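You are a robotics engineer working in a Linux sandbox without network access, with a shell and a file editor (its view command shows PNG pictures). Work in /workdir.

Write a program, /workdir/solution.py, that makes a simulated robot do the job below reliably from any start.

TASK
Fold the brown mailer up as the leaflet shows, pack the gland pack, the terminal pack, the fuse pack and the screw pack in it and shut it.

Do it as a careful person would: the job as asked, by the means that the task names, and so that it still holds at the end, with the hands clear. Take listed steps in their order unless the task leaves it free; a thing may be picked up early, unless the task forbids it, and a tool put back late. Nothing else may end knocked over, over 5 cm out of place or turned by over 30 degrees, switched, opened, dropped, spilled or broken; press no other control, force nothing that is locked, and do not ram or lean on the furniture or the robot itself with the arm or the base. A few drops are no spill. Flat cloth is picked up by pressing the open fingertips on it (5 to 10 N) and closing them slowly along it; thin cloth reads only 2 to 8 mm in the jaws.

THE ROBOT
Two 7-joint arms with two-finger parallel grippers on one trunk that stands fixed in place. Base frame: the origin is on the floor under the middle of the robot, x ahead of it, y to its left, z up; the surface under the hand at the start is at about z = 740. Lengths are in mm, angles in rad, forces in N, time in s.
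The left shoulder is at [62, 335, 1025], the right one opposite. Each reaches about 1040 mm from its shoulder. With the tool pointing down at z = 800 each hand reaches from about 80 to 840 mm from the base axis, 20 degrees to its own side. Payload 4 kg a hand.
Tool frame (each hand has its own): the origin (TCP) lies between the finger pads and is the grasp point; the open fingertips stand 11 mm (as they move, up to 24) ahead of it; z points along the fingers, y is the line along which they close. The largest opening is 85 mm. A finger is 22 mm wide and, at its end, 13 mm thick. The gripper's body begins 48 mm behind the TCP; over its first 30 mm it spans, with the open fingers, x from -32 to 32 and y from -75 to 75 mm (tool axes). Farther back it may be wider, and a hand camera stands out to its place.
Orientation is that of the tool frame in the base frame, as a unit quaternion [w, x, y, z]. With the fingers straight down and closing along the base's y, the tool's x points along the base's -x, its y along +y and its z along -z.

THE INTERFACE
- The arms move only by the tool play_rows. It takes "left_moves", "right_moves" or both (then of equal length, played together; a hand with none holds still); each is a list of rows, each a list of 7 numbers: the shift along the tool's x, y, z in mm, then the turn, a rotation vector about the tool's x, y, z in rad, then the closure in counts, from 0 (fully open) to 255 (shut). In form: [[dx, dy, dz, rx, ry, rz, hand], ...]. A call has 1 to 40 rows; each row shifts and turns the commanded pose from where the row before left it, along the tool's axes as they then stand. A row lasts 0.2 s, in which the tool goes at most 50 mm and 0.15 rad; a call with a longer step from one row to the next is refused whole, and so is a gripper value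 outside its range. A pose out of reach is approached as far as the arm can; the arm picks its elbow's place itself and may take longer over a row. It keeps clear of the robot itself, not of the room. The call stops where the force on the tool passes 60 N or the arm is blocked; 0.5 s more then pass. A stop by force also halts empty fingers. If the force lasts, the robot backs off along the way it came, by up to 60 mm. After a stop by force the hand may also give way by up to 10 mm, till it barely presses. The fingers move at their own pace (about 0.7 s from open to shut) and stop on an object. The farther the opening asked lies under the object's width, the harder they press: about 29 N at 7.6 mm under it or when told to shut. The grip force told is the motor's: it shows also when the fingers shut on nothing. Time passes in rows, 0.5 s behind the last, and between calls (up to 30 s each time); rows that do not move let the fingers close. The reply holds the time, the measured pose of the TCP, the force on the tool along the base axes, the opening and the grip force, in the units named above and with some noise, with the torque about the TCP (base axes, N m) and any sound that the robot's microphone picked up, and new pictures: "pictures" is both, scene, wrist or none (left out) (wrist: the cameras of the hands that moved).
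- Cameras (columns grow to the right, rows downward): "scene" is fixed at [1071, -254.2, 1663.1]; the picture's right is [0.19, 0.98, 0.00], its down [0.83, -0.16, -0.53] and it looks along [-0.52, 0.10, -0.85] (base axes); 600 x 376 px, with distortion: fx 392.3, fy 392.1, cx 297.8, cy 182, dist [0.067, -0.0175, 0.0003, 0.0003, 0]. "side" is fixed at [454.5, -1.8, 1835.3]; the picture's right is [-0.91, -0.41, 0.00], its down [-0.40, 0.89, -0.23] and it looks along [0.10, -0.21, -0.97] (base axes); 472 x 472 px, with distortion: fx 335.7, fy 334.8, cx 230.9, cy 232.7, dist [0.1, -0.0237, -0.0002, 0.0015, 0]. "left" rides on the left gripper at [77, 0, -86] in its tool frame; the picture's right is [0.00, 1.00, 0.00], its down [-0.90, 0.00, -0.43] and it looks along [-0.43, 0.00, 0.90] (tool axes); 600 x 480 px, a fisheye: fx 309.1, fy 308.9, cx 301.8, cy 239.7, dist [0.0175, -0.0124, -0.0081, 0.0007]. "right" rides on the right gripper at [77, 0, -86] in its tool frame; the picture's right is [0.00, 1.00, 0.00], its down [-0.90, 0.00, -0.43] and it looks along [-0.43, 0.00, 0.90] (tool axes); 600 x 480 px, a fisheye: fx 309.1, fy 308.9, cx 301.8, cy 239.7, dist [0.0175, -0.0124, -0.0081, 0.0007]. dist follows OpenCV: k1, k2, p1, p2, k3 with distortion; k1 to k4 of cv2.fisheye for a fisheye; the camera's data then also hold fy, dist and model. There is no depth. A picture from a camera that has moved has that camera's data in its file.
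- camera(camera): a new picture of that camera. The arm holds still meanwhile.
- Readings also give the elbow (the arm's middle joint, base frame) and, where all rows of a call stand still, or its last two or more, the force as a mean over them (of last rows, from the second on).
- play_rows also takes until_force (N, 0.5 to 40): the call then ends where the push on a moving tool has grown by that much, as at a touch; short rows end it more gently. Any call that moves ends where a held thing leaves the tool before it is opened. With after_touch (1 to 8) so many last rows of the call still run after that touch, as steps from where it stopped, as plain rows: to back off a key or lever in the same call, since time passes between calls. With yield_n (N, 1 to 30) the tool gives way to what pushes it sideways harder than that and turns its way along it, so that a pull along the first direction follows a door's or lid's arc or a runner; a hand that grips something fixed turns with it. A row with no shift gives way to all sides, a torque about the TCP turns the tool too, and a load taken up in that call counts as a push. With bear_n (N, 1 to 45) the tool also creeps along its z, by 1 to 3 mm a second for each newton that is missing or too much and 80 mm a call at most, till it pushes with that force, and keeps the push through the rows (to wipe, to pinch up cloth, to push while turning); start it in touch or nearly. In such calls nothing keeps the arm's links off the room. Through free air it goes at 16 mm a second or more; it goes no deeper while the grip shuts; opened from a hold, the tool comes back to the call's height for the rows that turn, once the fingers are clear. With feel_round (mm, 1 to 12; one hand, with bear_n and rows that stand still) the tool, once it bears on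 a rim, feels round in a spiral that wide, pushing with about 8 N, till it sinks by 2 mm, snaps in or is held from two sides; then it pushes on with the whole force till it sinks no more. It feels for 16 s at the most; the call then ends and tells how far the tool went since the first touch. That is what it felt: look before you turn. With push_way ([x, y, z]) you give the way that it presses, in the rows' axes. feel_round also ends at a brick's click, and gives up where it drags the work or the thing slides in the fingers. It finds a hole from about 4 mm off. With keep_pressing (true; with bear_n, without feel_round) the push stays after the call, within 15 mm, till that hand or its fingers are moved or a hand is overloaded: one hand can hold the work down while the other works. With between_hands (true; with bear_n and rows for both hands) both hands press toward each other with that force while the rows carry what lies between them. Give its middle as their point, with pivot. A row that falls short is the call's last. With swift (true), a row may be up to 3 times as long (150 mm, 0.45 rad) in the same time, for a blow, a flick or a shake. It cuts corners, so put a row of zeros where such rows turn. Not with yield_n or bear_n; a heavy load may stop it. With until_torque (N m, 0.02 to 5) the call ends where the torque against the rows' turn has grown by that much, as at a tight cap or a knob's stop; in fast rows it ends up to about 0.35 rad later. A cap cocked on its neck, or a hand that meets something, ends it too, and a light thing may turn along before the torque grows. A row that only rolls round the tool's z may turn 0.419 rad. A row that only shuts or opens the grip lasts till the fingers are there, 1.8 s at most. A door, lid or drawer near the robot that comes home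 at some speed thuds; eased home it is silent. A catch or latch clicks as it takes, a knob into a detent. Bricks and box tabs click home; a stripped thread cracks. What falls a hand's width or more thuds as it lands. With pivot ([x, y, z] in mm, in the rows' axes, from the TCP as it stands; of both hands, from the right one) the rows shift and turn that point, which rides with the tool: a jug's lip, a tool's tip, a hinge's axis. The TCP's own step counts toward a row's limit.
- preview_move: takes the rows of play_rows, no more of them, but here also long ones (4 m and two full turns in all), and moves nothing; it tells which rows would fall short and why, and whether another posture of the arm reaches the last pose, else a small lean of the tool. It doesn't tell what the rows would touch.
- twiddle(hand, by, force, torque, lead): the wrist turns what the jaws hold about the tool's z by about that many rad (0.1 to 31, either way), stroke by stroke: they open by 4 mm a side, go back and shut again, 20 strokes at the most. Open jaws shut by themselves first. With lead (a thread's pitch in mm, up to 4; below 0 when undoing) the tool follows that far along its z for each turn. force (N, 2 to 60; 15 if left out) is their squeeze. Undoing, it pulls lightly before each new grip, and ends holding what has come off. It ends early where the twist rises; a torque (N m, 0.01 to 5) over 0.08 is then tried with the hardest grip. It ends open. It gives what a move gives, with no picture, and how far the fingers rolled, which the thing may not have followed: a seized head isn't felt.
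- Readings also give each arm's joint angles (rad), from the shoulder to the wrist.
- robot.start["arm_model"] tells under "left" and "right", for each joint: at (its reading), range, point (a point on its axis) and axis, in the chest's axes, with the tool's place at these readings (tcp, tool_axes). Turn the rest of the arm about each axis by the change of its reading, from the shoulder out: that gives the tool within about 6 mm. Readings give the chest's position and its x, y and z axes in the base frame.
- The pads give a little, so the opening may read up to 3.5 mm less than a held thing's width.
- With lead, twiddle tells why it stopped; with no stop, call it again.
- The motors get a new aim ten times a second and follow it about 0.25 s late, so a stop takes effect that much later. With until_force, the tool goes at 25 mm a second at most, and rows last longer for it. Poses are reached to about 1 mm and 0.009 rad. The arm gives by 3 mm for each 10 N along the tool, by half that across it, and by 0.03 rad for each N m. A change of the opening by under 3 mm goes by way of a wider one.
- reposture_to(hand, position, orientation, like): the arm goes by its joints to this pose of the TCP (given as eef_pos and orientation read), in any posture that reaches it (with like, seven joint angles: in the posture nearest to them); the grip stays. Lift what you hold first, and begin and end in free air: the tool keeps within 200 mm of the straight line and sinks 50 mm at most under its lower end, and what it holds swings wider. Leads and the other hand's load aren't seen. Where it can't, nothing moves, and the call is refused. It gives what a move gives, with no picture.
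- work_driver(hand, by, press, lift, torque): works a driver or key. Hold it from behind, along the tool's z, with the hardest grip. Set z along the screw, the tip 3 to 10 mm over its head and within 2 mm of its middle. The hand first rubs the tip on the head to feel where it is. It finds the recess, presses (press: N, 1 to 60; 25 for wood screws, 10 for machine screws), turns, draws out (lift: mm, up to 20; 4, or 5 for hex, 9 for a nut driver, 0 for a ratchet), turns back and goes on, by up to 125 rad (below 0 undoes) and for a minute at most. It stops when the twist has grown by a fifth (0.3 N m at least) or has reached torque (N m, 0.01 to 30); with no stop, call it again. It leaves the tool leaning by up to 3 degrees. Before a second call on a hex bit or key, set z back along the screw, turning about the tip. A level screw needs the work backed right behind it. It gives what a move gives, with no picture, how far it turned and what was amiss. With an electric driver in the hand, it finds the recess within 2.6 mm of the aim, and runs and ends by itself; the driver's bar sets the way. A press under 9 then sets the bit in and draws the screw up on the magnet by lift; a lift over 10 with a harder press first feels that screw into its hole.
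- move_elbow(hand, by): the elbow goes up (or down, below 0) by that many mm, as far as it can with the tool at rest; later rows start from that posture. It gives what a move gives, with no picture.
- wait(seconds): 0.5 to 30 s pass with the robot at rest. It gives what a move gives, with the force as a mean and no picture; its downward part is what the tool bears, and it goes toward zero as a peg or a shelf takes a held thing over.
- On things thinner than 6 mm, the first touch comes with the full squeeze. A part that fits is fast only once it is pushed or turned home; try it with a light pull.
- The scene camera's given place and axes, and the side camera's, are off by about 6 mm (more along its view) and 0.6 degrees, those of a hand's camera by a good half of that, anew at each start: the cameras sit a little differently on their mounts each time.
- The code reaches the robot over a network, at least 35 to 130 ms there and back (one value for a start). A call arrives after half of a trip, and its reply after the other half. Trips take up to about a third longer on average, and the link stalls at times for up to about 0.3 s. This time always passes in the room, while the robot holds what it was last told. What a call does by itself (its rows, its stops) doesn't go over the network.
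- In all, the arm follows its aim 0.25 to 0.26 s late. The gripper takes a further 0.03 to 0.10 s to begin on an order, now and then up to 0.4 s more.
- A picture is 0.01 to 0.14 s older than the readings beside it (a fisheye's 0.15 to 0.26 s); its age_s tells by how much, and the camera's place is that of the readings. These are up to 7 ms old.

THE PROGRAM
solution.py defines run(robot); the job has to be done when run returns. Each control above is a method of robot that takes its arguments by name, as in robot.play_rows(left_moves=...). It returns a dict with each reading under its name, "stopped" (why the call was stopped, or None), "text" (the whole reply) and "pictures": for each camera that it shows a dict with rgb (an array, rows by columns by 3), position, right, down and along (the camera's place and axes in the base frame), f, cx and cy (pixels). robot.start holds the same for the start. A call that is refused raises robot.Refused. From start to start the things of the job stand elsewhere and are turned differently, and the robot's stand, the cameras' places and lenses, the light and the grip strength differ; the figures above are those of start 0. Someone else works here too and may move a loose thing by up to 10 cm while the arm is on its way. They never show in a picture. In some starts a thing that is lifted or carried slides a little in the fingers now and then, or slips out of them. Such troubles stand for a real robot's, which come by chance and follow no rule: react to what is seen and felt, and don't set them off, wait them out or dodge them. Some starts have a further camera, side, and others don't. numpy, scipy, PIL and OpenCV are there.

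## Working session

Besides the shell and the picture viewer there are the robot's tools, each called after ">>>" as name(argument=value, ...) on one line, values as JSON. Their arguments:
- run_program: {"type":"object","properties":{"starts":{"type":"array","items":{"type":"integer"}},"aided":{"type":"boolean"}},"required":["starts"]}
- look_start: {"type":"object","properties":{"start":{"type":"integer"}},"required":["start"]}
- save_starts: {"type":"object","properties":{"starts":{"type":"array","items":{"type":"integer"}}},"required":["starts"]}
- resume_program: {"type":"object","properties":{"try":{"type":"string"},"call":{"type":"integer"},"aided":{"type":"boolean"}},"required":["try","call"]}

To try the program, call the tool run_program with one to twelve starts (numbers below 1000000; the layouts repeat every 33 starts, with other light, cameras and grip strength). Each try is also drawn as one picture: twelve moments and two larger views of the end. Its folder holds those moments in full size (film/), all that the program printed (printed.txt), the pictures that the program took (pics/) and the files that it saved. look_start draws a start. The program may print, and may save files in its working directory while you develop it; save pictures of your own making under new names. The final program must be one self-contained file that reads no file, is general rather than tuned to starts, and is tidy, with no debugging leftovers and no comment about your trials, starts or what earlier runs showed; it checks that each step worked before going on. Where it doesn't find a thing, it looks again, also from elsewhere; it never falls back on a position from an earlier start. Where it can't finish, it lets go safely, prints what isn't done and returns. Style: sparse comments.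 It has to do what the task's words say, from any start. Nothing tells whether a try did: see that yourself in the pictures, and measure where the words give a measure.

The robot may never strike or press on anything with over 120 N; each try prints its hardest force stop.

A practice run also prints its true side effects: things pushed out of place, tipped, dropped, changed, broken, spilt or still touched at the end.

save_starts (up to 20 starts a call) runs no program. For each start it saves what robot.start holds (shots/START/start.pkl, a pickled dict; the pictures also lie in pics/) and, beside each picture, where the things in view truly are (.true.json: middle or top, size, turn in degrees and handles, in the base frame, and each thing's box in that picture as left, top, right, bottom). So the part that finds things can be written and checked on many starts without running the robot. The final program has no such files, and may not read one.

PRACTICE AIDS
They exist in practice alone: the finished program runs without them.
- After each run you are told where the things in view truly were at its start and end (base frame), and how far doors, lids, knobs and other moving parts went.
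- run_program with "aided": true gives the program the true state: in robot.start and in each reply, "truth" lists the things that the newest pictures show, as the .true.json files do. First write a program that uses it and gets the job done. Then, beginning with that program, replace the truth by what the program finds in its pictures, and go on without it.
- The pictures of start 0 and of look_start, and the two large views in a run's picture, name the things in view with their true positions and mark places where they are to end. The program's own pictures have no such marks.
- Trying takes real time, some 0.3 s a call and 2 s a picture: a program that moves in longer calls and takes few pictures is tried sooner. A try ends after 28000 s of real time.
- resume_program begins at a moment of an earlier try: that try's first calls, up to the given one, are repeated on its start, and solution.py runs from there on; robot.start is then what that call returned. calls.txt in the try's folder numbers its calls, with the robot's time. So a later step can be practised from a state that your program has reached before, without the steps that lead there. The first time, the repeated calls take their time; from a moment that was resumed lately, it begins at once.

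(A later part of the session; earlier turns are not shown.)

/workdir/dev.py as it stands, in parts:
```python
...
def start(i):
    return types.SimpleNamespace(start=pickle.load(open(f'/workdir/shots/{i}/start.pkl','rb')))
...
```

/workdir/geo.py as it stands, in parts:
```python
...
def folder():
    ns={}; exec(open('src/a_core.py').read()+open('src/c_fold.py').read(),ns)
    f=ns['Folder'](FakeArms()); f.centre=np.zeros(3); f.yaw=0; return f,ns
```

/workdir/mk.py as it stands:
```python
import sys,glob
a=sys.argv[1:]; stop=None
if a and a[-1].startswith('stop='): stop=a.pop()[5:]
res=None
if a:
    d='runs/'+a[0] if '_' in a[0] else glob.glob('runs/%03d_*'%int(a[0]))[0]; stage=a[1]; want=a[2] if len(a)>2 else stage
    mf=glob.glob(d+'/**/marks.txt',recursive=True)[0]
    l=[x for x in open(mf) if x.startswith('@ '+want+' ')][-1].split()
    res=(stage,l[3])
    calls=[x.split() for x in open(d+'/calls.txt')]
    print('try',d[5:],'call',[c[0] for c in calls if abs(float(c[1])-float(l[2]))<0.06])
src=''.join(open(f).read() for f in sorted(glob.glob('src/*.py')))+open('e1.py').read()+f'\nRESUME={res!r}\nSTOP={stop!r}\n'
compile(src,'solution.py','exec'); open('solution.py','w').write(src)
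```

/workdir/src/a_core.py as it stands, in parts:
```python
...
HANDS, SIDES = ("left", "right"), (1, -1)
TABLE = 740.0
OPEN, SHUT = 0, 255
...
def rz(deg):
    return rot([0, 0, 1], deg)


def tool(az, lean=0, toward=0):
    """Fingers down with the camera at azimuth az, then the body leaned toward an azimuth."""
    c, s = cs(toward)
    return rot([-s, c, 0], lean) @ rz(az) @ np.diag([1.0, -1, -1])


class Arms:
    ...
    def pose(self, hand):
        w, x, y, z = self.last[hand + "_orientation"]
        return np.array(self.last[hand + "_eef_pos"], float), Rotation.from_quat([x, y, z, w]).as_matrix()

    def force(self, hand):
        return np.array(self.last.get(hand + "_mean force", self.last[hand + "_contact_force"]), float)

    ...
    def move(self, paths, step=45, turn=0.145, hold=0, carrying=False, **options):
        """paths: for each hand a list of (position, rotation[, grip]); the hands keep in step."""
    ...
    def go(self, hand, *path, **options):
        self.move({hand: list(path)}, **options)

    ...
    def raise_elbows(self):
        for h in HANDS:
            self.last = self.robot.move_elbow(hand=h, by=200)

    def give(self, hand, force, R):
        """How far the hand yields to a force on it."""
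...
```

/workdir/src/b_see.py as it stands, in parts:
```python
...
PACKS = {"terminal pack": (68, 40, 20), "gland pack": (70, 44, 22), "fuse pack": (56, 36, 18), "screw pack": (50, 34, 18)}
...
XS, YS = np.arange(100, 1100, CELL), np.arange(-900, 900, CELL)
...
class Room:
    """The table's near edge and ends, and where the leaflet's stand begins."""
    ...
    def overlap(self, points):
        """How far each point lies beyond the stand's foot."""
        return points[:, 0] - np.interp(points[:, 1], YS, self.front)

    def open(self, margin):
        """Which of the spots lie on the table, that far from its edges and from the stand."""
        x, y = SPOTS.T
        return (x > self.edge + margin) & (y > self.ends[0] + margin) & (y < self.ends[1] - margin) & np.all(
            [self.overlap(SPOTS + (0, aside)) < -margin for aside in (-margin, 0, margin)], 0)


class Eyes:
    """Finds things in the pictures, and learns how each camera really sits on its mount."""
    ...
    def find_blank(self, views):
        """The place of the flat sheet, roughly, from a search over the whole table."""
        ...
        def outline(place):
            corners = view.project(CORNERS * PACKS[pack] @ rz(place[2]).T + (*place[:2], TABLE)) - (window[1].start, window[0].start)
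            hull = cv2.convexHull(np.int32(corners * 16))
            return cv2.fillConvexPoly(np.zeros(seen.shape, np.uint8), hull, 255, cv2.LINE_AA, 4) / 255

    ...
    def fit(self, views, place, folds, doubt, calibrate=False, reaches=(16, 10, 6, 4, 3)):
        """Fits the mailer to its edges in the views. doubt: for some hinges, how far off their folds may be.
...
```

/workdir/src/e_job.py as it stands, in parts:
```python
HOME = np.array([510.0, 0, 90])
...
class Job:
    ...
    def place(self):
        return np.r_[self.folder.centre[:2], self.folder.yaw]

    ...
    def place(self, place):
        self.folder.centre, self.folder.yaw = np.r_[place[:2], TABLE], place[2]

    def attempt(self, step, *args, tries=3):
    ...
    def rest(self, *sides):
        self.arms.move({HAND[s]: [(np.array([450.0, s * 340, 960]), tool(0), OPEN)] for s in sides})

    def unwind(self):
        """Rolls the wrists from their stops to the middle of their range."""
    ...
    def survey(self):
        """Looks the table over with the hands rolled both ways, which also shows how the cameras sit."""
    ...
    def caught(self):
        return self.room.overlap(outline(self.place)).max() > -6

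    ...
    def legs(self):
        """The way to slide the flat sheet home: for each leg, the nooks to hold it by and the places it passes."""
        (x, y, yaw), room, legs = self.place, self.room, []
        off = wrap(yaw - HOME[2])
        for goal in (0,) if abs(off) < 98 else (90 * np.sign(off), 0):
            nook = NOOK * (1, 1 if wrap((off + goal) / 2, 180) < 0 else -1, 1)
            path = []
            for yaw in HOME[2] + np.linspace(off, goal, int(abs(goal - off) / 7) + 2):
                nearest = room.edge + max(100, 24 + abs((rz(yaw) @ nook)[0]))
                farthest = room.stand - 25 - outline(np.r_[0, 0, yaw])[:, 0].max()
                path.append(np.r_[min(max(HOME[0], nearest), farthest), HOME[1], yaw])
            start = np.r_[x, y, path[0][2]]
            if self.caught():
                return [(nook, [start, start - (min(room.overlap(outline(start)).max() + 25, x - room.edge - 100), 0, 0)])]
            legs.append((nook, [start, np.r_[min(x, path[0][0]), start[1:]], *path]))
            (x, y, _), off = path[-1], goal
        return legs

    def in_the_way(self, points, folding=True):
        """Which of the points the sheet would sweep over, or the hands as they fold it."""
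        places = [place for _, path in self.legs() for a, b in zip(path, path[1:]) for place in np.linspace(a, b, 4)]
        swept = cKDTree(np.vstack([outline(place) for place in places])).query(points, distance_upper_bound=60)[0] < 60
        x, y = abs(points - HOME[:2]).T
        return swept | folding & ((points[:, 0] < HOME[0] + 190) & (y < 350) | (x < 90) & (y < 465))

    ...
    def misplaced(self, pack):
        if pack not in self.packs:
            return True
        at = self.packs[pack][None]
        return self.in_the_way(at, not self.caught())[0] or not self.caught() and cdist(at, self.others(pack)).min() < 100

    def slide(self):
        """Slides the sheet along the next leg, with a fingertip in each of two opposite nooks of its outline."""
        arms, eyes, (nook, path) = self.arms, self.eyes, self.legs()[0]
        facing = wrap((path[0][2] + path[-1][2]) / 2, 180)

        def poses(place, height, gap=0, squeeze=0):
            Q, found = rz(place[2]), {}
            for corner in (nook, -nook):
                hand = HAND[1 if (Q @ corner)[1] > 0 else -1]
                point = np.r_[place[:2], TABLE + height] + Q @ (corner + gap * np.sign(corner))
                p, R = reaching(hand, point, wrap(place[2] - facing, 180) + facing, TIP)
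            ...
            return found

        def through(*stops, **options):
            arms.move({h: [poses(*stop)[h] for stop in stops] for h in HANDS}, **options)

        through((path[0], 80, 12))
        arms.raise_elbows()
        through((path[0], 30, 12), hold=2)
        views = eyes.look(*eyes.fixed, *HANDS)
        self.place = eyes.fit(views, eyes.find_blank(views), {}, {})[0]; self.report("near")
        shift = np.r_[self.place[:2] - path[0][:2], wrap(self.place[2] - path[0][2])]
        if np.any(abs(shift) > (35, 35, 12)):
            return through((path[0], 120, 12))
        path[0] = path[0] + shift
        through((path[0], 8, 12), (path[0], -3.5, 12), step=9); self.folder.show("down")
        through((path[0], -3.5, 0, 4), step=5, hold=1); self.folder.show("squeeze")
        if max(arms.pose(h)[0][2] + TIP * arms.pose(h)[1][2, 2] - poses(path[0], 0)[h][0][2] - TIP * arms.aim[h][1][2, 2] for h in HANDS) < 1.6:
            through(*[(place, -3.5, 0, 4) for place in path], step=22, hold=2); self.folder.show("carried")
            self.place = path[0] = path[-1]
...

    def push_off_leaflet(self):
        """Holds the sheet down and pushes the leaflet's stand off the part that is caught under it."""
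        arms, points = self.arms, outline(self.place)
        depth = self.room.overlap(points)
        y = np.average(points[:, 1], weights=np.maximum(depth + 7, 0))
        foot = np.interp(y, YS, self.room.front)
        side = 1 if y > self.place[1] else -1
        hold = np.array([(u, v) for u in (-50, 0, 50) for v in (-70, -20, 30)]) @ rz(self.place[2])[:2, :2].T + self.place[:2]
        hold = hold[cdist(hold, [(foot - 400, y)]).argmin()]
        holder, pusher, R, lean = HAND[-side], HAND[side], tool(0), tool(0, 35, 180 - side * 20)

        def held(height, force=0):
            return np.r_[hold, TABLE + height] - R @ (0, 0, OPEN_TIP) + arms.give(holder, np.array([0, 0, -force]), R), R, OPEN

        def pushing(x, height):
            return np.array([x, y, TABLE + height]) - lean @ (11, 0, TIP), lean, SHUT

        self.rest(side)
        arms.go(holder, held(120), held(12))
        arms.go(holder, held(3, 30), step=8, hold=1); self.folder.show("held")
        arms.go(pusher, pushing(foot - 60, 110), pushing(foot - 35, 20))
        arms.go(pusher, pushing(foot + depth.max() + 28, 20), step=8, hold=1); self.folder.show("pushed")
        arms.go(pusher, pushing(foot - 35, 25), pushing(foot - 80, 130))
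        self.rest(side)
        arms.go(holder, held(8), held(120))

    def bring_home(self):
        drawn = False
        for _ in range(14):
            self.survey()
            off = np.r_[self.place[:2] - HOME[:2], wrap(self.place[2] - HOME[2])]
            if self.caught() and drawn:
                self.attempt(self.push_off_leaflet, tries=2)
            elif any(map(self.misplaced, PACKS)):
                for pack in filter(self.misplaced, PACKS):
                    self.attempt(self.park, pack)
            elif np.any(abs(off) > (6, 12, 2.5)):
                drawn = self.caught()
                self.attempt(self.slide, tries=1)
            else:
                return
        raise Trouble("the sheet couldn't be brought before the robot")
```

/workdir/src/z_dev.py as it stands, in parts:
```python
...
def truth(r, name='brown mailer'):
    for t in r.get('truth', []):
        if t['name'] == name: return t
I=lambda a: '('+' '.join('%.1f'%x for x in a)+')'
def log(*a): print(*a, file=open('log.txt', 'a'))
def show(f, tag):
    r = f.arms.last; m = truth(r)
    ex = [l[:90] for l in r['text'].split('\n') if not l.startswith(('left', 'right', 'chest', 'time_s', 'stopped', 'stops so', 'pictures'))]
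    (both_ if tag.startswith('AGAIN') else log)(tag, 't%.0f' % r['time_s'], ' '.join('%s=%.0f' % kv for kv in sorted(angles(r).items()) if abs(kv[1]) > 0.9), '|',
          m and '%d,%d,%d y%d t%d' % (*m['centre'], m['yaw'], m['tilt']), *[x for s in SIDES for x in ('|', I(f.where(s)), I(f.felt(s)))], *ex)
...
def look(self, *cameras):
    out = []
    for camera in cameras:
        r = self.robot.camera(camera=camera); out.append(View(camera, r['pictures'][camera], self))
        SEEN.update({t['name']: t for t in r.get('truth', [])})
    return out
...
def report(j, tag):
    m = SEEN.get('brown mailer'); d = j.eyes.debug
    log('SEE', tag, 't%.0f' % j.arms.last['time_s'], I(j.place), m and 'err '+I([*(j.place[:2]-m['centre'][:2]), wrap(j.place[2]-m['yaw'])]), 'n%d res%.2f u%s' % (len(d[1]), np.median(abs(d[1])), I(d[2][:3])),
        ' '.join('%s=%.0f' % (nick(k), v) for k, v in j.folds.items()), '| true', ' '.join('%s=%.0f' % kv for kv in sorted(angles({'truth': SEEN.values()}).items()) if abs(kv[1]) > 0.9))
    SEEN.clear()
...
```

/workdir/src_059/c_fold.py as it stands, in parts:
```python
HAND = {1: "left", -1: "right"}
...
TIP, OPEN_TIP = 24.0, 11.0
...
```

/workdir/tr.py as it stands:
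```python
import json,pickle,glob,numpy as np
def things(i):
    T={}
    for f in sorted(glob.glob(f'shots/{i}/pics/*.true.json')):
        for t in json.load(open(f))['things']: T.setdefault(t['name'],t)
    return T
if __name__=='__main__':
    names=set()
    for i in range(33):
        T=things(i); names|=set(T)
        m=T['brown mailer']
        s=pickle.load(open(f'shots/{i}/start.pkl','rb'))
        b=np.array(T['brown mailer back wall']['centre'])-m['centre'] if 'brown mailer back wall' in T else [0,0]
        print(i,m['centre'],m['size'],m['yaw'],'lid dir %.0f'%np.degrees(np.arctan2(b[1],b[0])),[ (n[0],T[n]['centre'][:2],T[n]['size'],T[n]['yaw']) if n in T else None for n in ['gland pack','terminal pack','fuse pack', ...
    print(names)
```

View /workdir/v/a.png

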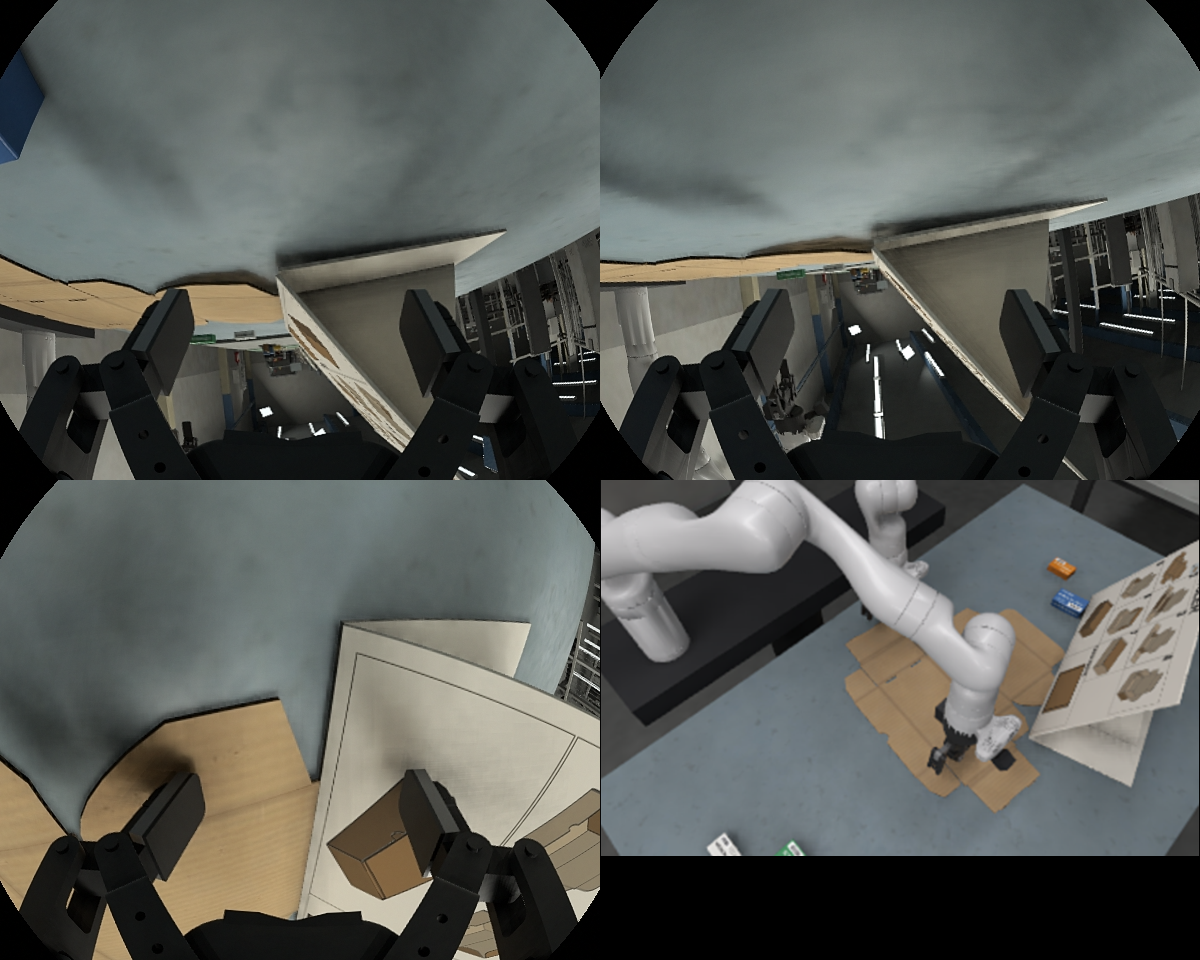

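```bash
cd /workdir
cat > e1.py <<'E'
def pull(j,Fs):
    a=j.arms; f=j.folder
    pts=outline(j.place); depth=j.room.overlap(pts)
    y=np.average(pts[:,1],weights=np.maximum(depth+7,0)); foot=np.array([np.interp(y,YS,j.room.front),y,TABLE])
    hold=np.array([(u,v,0) for u in (-60,-30,0,30,60) for v in (-90,-40)])@rz(j.place[2]).T+f.centre
    hold=hold[cdist(hold,[foot-(420,0,0)]).argmin()]; n=(foot-hold)/np.linalg.norm(foot-hold); d=np.degrees(np.arctan2(n[1],n[0]))
    side=-1 if d-y/20>0 else 1
    H,P=HAND[-side],HAND[side]
    RH=tool(0,24,-side*85); RP=tool(d/2,50,d+180-side*20)
    def held(h,F=0,N=0): return hold+(0,0,h)-RH@(0,side*6.3,TIP)+a.give(H,-F*n-(0,0,N),RH),RH,SHUT
    def push(x,h,F=0): return foot+x*n+(0,0,h)-RP@(0,0,TIP)+a.give(P,F*(n-(0,0,.25)),RP),RP,SHUT
    def say(tag):
        m=truth(a.last); print(tag,m['centre'][:2],m['yaw'],'H %.0f'%(n@(a.pose(H)[0]+a.pose(H)[1]@(0,0,TIP)-hold)),I(a.force(H)),'P %.0f'%(n@(a.pose(P)[0]+a.pose(P)[1]@(0,0,TIP)-foot)),I(a.force(P)))
    j.rest(1,-1); a.raise_elbows(); a.go(P,push(0,110)); a.go(H,held(120),held(12))
    a.go(H,held(4,0,44),step=8,hold=1); a.go(P,push(-30,26))
    for F,x in Fs:
        a.move({H:[held(4,0.55*F,44)],P:[push(18+x,26,F)]},step=4,hold=20); say('F%d'%F)
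    a.move({H:[held(3,0,20),held(8),held(120)],P:[push(-30,26),push(-30,45),push(-10,130)]},step=12)
def test(j):
    j.survey(); print(j.place,j.room.overlap(outline(j.place)).max())
    for pack in filter(j.misplaced, PACKS): j.attempt(j.park, pack)
    j.slide()
def test2(j):
    j.survey(); print(j.place,j.room.overlap(outline(j.place)).max())
    pull(j,[(20,0),(35,0),(45,0),(45,10),(45,20)])
    j.survey(); print(j.place,j.room.overlap(outline(j.place)).max())
STAGES=[('unwind',Job.unwind),('test',test),('test2',test2)]
E
python3 mk.py
```

```text
(no output)
```

>>> run_program(starts=[2,6,17], aided=true)

```text
start 2: the program ran to its end; ended at 112 s after 58 calls; force stops 0; side effects: none; picture: runs/066_start2/film.png
truly, at the start (base frame, mm): brown mailer middle [541.0, -36.0, 743.0], turned -50.0 degrees; gland pack middle [467.0, 319.0, 751.0], turned 54.0 degrees; brown mailer inside top [544.0, -34.0, 744.0], turned -50.0 degrees; terminal pack middle [358.0, -182.0, 750.0], turned 171.0 degrees; fuse pack middle [311.0, 215.0, 749.0], turned 128.0 degrees; screw pack middle [524.0, -334.0, 749.0], turned 159.0 degrees; brown mailer left back ear middle [530.0, 123.0, 742.0], turned to 1.0 degrees (shut 90.0, open 0.0); brown mailer left lid wing middle [612.0, 175.0, 743.0], turned to 0.7 degrees (shut 90.0, open 0.0); brown mailer left wall top middle [432.0, 94.0, 741.0], turned to 0.1 degrees (shut 90.0, open 0.0); brown mailer left inner wall middle [409.0, 120.0, 742.0], turned to 0.0 degrees (shut 90.0, open 0.0); brown mailer left outer wall middle [454.0, 67.0, 741.0], turned to 0.7 degrees (shut 90.0, open 0.0); brown mailer right front ear middle [552.0, -195.0, 745.0], turned to -0.2 degrees (shut 90.0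, open 0.0); brown mailer back wall middle [614.0, 25.0, 743.0], turned to -0.0 degrees (shut 90.0, open 0.0); brown mailer lid middle [686.0, 86.0, 744.0], turned to 1.0 degrees (shut 90.0, open 0.0); brown mailer front wall middle [468.0, -98.0, 743.0], turned to 0.1 degrees (shut 90.0, open 0.0); brown mailer left front ear middle [386.0, 1.0, 742.0], turned to 0.8 degrees (shut 90.0, open 0.0)
truly, at the end (base frame, mm): brown mailer middle [582.0, -65.0, 742.0], turned -48.0 degrees; gland pack middle [467.0, 319.0, 751.0], turned 54.0 degrees; brown mailer inside top [585.0, -62.0, 743.0], turned -48.0 degrees; terminal pack middle [358.0, -182.0, 750.0], turned 171.0 degrees; fuse pack middle [311.0, 215.0, 749.0], turned 128.0 degrees; screw pack middle [524.0, -334.0, 749.0], turned 159.0 degrees; brown mailer right front ear middle [597.0, -224.0, 742.0], turned to 0.3 degrees (shut 90.0, open 0.0); brown mailer left back ear middle [567.0, 94.0, 742.0], turned to 0.7 degrees (shut 90.0, open 0.0); brown mailer front wall middle [511.0, -128.0, 742.0], turned to 0.1 degrees (shut 90.0, open 0.0); brown mailer left inner wall middle [446.0, 88.0, 742.0], turned to 0.1 degrees (shut 90.0, open 0.0); brown mailer left wall top middle [469.0, 62.0, 741.0], turned to 0.2 degrees (shut 90.0, open 0.0); brown mailer left lid wing middle [648.0, 148.0, 743.0], turned to 0.2 degrees (shut 90.0, open 0.0); brown mailer left outer wall middle [492.0, 36.0, 741.0], turned to 0.0 degrees (shut 90.0, open 0.0); brown mailer right outer wall middle [672.0, -166.0, 742.0], turned to 0.1 degrees (shut 90.0, open 0.0); brown mailer right wall top middle [695.0, -192.0, 742.0], turned to 0.0 degrees (shut 90.0, open 0.0); brown mailer right inner wall middle [718.0, -217.0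, 742.0], turned to 0.1 degrees (shut 90.0, open 0.0)
truly, parts that move: brown mailer left back ear turns from 90 (shut) to 0 (open) degrees: 1 at the start, 0.7 to 2.1 on the way, 0.7 at the end; brown mailer left lid wing turns from 90 (shut) to 0 (open) degrees: 0.7 at the start, -0 to 1 on the way, 0.2 at the end; brown mailer left wall top turns from 90 (shut) to 0 (open) degrees: 0.1 at the start, 0.1 to 0.3 on the way, 0.2 at the end; brown mailer left inner wall turns from 90 (shut) to 0 (open) degrees: 0 at the start, 0 to 0.1 on the way, 0.1 at the end; brown mailer left outer wall turns from 90 (shut) to 0 (open) degrees: 0.7 at the start, -0.1 to 1.9 on the way, 0 at the end; brown mailer right front ear turns from 90 (shut) to 0 (open) degrees: -0.2 at the start, -0.4 to 0.5 on the way, 0.3 at the end; brown mailer back wall turns from 90 (shut) to 0 (open) degrees: -0 at the start, -0.2 to 0.2 on the way, -0 at the end; brown mailer lid turns from 90 (shut) to 0 (open) degrees: 1 at the start, 0.5 to 1.4 on the way, 0.7 at the end
[554.9 -40.1 315. ] 16.153713728515186
[520.4 -30.7 313.9] 4.520191064269284
F20 [551.0, -69.0] -42.0 H -4 (1.9 6.5 37.9) P 25 (-1.9 -0.1 1.4)
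F35 [551.0, -70.0] -42.0 H -5 (8.4 6.6 35.9) P 32 (-5.6 -0.3 2.5)
F45 [551.0, -71.0] -41.0 H -7 (12.4 5.2 36.4) P 35 (-7.0 -0.2 4.2)
F45 [550.0, -72.0] -41.0 H -9 (11.0 3.7 37.1) P 46 (-5.3 -0.0 3.7)
F45 [548.0, -75.0] -43.0 H -10 (9.9 2.2 36.5) P 57 (-6.2 0.4 5.8)
[586.5 -63.6 311.4] 21.77096053810351
reached test2

start 6: the program ran to its end; ended at 130 s after 79 calls; force stops 1, the hardest at 60 N; side effects: kit box front is still touched; picture: runs/066_start6/film.png
truly, at the start (base frame, mm): brown mailer middle [611.0, 115.0, 743.0], turned -126.0 degrees; gland pack middle [426.0, 230.0, 751.0], turned -89.0 degrees; brown mailer inside top [614.0, 112.0, 745.0], turned -126.0 degrees; terminal pack middle [630.0, -135.0, 750.0], turned -121.0 degrees; fuse pack middle [439.0, 482.0, 749.0], turned -76.0 degrees; screw pack middle [445.0, -126.0, 749.0], turned 70.0 degrees; brown mailer right inner wall middle [492.0, -51.0, 742.0], turned to 0.1 degrees (shut 90.0, open 0.0); brown mailer right wall top middle [512.0, -24.0, 742.0], turned to 0.2 degrees (shut 90.0, open 0.0); brown mailer right outer wall middle [533.0, 5.0, 742.0], turned to 0.8 degrees (shut 90.0, open 0.0); brown mailer right front ear middle [460.0, 65.0, 742.0], turned to 0.9 degrees (shut 90.0, open 0.0); brown mailer right back ear middle [613.0, -45.0, 742.0], turned to 1.0 degrees (shut 90.0, open 0.0); brown mailer front wall middle [534.0, 170.0, 743.0], turned to 0.0 degrees (shut 90.0, open 0.0); brown mailer left front ear middle [609.0, 274.0, 745.0], turned to -0.4 degrees (shut 90.0, open 0.0); brown mailer right lid wing middle [699.0, -90.0, 742.0], turned to 1.1 degrees (shut 90.0, open 0.0); brown mailer back wall middle [689.0, 59.0, 743.0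], turned to -0.1 degrees (shut 90.0, open 0.0); brown mailer left outer wall middle [690.0, 224.0, 745.0], turned to -0.7 degrees (shut 90.0, open 0.0)
truly, at the end (base frame, mm): brown mailer middle [553.0, 72.0, 742.0], turned -111.0 degrees; gland pack middle [616.0, 447.0, 751.0], turned 0.0 degrees; brown mailer inside top [556.0, 71.0, 744.0], turned -111.0 degrees; terminal pack middle [605.0, -446.0, 750.0], turned 180.0 degrees; fuse pack middle [439.0, 482.0, 749.0], turned -76.0 degrees; screw pack middle [499.0, -480.0, 749.0], turned 0.0 degrees; brown mailer right front ear middle [418.0, -13.0, 742.0], turned to 1.2 degrees (shut 90.0, open 0.0); brown mailer front wall middle [464.0, 107.0, 742.0], turned to -0.1 degrees (shut 90.0, open 0.0); brown mailer tuck flap middle [813.0, -30.0, 743.0], turned to 0.4 degrees (shut 90.0, open 0.0); brown mailer left lid wing middle [772.0, 110.0, 743.0], turned to -1.0 degrees (shut 90.0, open 0.0); brown mailer lid middle [729.0, 3.0, 743.0], turned to 0.4 degrees (shut 90.0, open 0.0); leaflet middle [923.0, 66.0, 873.0], turned -83.0 degrees; brown mailer right outer wall middle [504.0, -53.0, 742.0], turned to 0.6 degrees (shut 90.0, open 0.0); brown mailer right wall top middle [491.0, -86.0, 742.0], turned to -0.2 degrees (shut 90.0, open 0.0); brown mailer right inner wall middle [478.0, -118.0, 742.0], turned to 0.2 degrees (shut 90.0, open 0.0); brown mailer back wall middle [642.0, 37.0, 742.0], turned to 0.0 degrees (shut 90.0, open 0.0)
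truly, parts that move: brown mailer right inner wall turns from 90 (shut) to 0 (open) degrees: 0.1 at the start, 0 to 0.3 on the way, 0.2 at the end; brown mailer right wall top turns from 90 (shut) to 0 (open) degrees: 0.2 at the start, -0.2 to 0.3 on the way, -0.2 at the end; brown mailer right outer wall turns from 90 (shut) to 0 (open) degrees: 0.8 at the start, 0.3 to 0.9 on the way, 0.6 at the end; brown mailer right front ear turns from 90 (shut) to 0 (open) degrees: 0.9 at the start, 0.6 to 1.2 on the way, 1.2 at the end; brown mailer right back ear turns from 90 (shut) to 0 (open) degrees: 1 at the start, 0.5 to 1.1 on the way, 0.7 at the end; brown mailer front wall turns from 90 (shut) to 0 (open) degrees: 0 at the start, -0.1 to 0.3 on the way, -0.1 at the end; brown mailer left front ear turns from 90 (shut) to 0 (open) degrees: -0.4 at the start, -1 to -0.3 on the way, -0.5 at the end; brown mailer right lid wing turns from 90 (shut) to 0 (open) degrees: 1.1 at the start, 0.8 to 1.1 on the way, 0.8 at the end
[584.2  87.7 241.6] 28.866167949415967
[551.4  72.5 249.1] 44.35104415570686
TROUBLE in test2 stopped in row 14 (right hand): the force on the tool passed its limit at 60 N (the readings are from after the stop); the commanded pose is now the measured one

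start 17: the program ran to its end; ended at 127 s after 67 calls; force stops 0; side effects: none; picture: runs/066_start17/film.png
truly, at the start (base frame, mm): brown mailer middle [562.0, -2.0, 742.0], turned -53.0 degrees; gland pack middle [401.0, 307.0, 751.0], turned 3.0 degrees; brown mailer inside top [565.0, 0.0, 744.0], turned -53.0 degrees; terminal pack middle [396.0, -143.0, 750.0], turned 79.0 degrees; fuse pack middle [494.0, 343.0, 749.0], turned -98.0 degrees; screw pack middle [502.0, -322.0, 749.0], turned 42.0 degrees; brown mailer left inner wall middle [440.0, 161.0, 743.0], turned to 0.1 degrees (shut 90.0, open 0.0); brown mailer left back ear middle [561.0, 157.0, 743.0], turned to -0.2 degrees (shut 90.0, open 0.0); brown mailer left wall top middle [460.0, 134.0, 743.0], turned to -0.1 degrees (shut 90.0, open 0.0); brown mailer right front ear middle [563.0, -162.0, 742.0], turned to 0.7 degrees (shut 90.0, open 0.0); brown mailer left outer wall middle [481.0, 106.0, 743.0], turned to -0.4 degrees (shut 90.0, open 0.0); brown mailer left lid wing middle [646.0, 204.0, 745.0], turned to 0.0 degrees (shut 90.0, open 0.0); brown mailer front wall middle [485.0, -59.0, 742.0], turned to 0.1 degrees (shut 90.0, open 0.0); brown mailer right outer wall middle [642.0, -111.0, 742.0], turned to 0.4 degrees (shut 90.0, open 0.0); brown mailer right wall top middle [663.0, -139.0, 742.0], turned to 0.1 degrees (shut 90.0, open 0.0); brown mailer right inner wall middle [683.0, -166.0, 742.0], turned to 0.1 degrees (shut 90.0, open 0.0)
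truly, at the end (base frame, mm): brown mailer middle [686.0, -24.0, 744.0], turned -37.0 degrees; gland pack middle [401.0, 307.0, 751.0], turned 3.0 degrees; brown mailer inside top [689.0, -21.0, 746.0], turned -37.0 degrees; terminal pack middle [610.0, -444.0, 750.0], turned 0.0 degrees; fuse pack middle [494.0, 343.0, 749.0], turned -98.0 degrees; screw pack middle [502.0, -322.0, 749.0], turned 42.0 degrees; brown mailer left inner wall middle [524.0, 100.0, 743.0], turned to 0.3 degrees (shut 90.0, open 0.0); brown mailer front wall middle [629.0, -100.0, 745.0], turned to 0.7 degrees (shut 90.0, open 0.0); brown mailer left wall top middle [551.0, 79.0, 742.0], turned to 0.4 degrees (shut 90.0, open 0.0); brown mailer left front ear middle [527.0, -21.0, 743.0], turned to 1.0 degrees (shut 90.0, open 0.0); brown mailer left back ear middle [641.0, 129.0, 742.0], turned to 1.7 degrees (shut 90.0, open 0.0); brown mailer left outer wall middle [579.0, 58.0, 742.0], turned to 1.3 degrees (shut 90.0, open 0.0); brown mailer left lid wing middle [710.0, 198.0, 742.0], turned to 0.8 degrees (shut 90.0, open 0.0); brown mailer right front ear middle [732.0, -177.0, 748.0], turned to -0.1 degrees (shut 90.0, open 0.0); brown mailer back wall middle [744.0, 52.0, 744.0], turned to -0.1 degrees (shut 90.0, open 0.0); brown mailer right outer wall middle [794.0, -105.0, 747.0], turned to -0.6 degrees (shut 90.0, open 0.0)
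truly, parts that move: brown mailer left inner wall turns from 90 (shut) to 0 (open) degrees: 0.1 at the start, 0 to 0.3 on the way, 0.3 at the end; brown mailer left back ear turns from 90 (shut) to 0 (open) degrees: -0.2 at the start, -0.2 to 1.7 on the way, 1.7 at the end; brown mailer left wall top turns from 90 (shut) to 0 (open) degrees: -0.1 at the start, -0.2 to 0.4 on the way, 0.4 at the end; brown mailer right front ear turns from 90 (shut) to 0 (open) degrees: 0.7 at the start, -0.3 to 0.7 on the way, -0.1 at the end; brown mailer left outer wall turns from 90 (shut) to 0 (open) degrees: -0.4 at the start, -1.1 to 1.3 on the way, 1.3 at the end; brown mailer left lid wing turns from 90 (shut) to 0 (open) degrees: 0 at the start, 0 to 1.2 on the way, 0.8 at the end; brown mailer front wall turns from 90 (shut) to 0 (open) degrees: 0.1 at the start, 0.1 to 0.8 on the way, 0.7 at the end; brown mailer right outer wall turns from 90 (shut) to 0 (open) degrees: 0.4 at the start, -1 to 0.7 on the way, -0.6 at the end
[531.2   6.3 307.4] 40.388248419931415
[507.   25.7 309.7] 39.44155761509455
F20 [562.0, 24.0] -47.0 H -3 (3.5 4.8 38.4) P 29 (0.1 0.0 -0.0)
F35 [561.0, 24.0] -46.0 H -5 (9.2 6.6 37.7) P 37 (-0.1 -0.1 -0.2)
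F45 [559.0, 23.0] -46.0 H -8 (10.7 7.4 39.1) P 41 (0.0 -0.0 -0.0)
F45 [559.0, 23.0] -45.0 H -10 (8.5 6.3 39.5) P 50 (-2.7 -0.6 3.7)
F45 [560.0, 22.0] -45.0 H -10 (7.9 6.4 39.1) P 59 (-12.4 -4.2 10.4)
[684.5 -16.7 323.1] 36.4355736832631
reached test2
```

```bash
cd /workdir
python3 - <<'E'
s=open('src/e_job.py').read()
a=s.index('    def push_off_leaflet'); b=s.index('    def bring_home')
s=s[:a]+'''    def glance(self, *cameras):
        views = self.eyes.look(*self.eyes.fixed, *cameras)
        self.place = self.eyes.fit(views, self.eyes.find_blank(views), {}, {})[0]; self.report("glance")

    def push_off_leaflet(self):
        """Holds the sheet down and pushes the leaflet's stand off the part that is caught in it."""
        arms = self.arms

        def peak():
            points = outline(self.place)
            return np.r_[points[:, 0].max(), points[points[:, 0] > points[:, 0].max() - 25, 1].mean(), TABLE]

        side = -1 if (peak()[1] - self.place[1]) / 5 - peak()[1] / 20 > 0 else 1
        holder, pusher, R = HAND[-side], HAND[side], tool(0, 24, -side * 85)

        def held(height, force=(0, 0, 0)):
            return hold + (0, 0, height) - R @ (0, side * 6.3, TIP) + arms.give(holder, np.array(force), R), R, SHUT

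        def pushing(by, height=26):
            lean = tool(np.degrees(way[1]) / 2, 50, np.degrees(way[1]) + 180 - side * 22)
            return peak() + by * way + (0, 0, height) - lean[:, 2] * TIP, lean, SHUT

        hold = self.folder.centre
        arms.move({holder: [held(100)], pusher: [(np.array([600.0, hold[1] + side * 250, 960]), tool(side * 60), OPEN)]}, hold=1)
        self.glance(*HANDS)
        hold = np.array([(u, v, 0) for u in (-50, 0, 50) for v in (-75, -30)]) @ rz(self.place[2]).T + self.folder.centre
        hold = hold[cdist(hold, [peak() - (450, 0, 0)]).argmin()]
        arms.go(holder, held(15))
        arms.go(holder, held(4, (0, 0, -42)), step=10, hold=1)
        self.glance(pusher); self.folder.show("held")
        way = (peak() - hold) / np.linalg.norm(peak() - hold)
        arms.go(pusher, pushing(-80, 150), pushing(-105))
        by, force, stalls = -105, 0, 0
        while way @ (arms.pose(pusher)[0] - pushing(45)[0]) < 0 and stalls < 4:
            by, stalls = (by + np.interp(force, (0, 38), (14, 3)), stalls) if force < 38 else (by, stalls + 1)
            arms.move({holder: [held(4, -0.55 * force * way - (0, 0, 42))], pusher: [pushing(by)]}, step=5, hold=1 + 10 * (force >= 38))
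            force = -way @ arms.force(pusher)
            log("push %.0f at %.0f" % (by, way @ (arms.pose(pusher)[0] - pushing(0)[0])), I(arms.force(pusher)), I(arms.force(holder)), truth(arms.last) and (truth(arms.last)["centre"], truth(arms.last)["yaw"]))
        arms.move({holder: [held(4, (0, 0, -30))], pusher: [pushing(-90, 35), pushing(-80, 150)]}, step=25)
        self.rest(side)
        arms.go(holder, held(8), held(120))

'''+s[b:]
s=s.replace('''        views = eyes.look(*eyes.fixed, *HANDS)
        self.place = eyes.fit(views, eyes.find_blank(views), {}, {})[0]; self.report("near")
''','''        self.glance(*HANDS)
''').replace("arms, eyes, (nook, path) = self.arms, self.eyes, self.legs()[0]","arms, (nook, path) = self.arms, self.legs()[0]")
s=s.replace('''            if self.caught():
                return [(nook, [start, start - (min(room.overlap(outline(start)).max() + 25, x - room.edge - 100), 0, 0)])]
''','')
s=s.replace("def in_the_way(self, points, folding=True):","def in_the_way(self, points):").replace("return swept | folding & ((points[:, 0] < HOME[0] + 190) & (y < 350) | (x < 90) & (y < 465))","return swept | (points[:, 0] < HOME[0] + 190) & (y < 350) | (x < 90) & (y < 465)")
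s=s.replace("self.in_the_way(at, not self.caught())[0] or not self.caught() and cdist","self.in_the_way(at)[0] or cdist")
s=s.replace("        drawn = False\n","").replace("if self.caught() and drawn:","if self.caught():").replace("                drawn = self.caught()\n","")
open('src/e_job.py','w').write(s)
E
cat > e1.py <<'E'
def test(j):
    j.room=Room(j.eyes.first,j.place); print(j.room.overlap(outline(j.place)).max())
    j.unwind()
    j.push_off_leaflet()
    j.survey(); print(j.place,j.room.overlap(outline(j.place)).max())
STAGES=[('test',test)]
E
python3 mk.py; cat > t9.py <<'E'
from dev import *
for s in range(33):
    eyes=Eyes(start(s)); b=eyes.find_blank(eyes.first); r=Room(eyes.first,b)
    print(s,r.edge,r.stand,'%.0f'%r.overlap(outline(b)).max(),end=' | ')
E
python3 t9.py
```

```text
0 350 895 1 | 1 255 755 29 | 2 255 800 27 | 3 295 840 -35 | 4 285 845 -90 | 5 245 705 -110 | 6 345 870 33 | 7 390 965 -117 | 8 245 805 -80 | 9 345 875 -37 | 10 300 850 -29 | 11 245 715 -95 | 12 250 815 -111 | 13 395 895 -98 | 14 300 790 -59 | 15 295 800 -24 | 16 395 930 -120 | 17 295 810 37 | 18 240 660 2 | 19 300 845 9 | 20 255 745 -41 | 21 345 805 -57 | 22 230 785 -53 | 23 345 720 54 | 24 300 860 -126 | 25 350 860 -172 | 26 400 905 -55 | 27 345 785 62 | 28 295 775 8 | 29 290 810 -117 | 30 300 840 48 | 31 340 870 -10 | 32 395 920 -98 | 
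```

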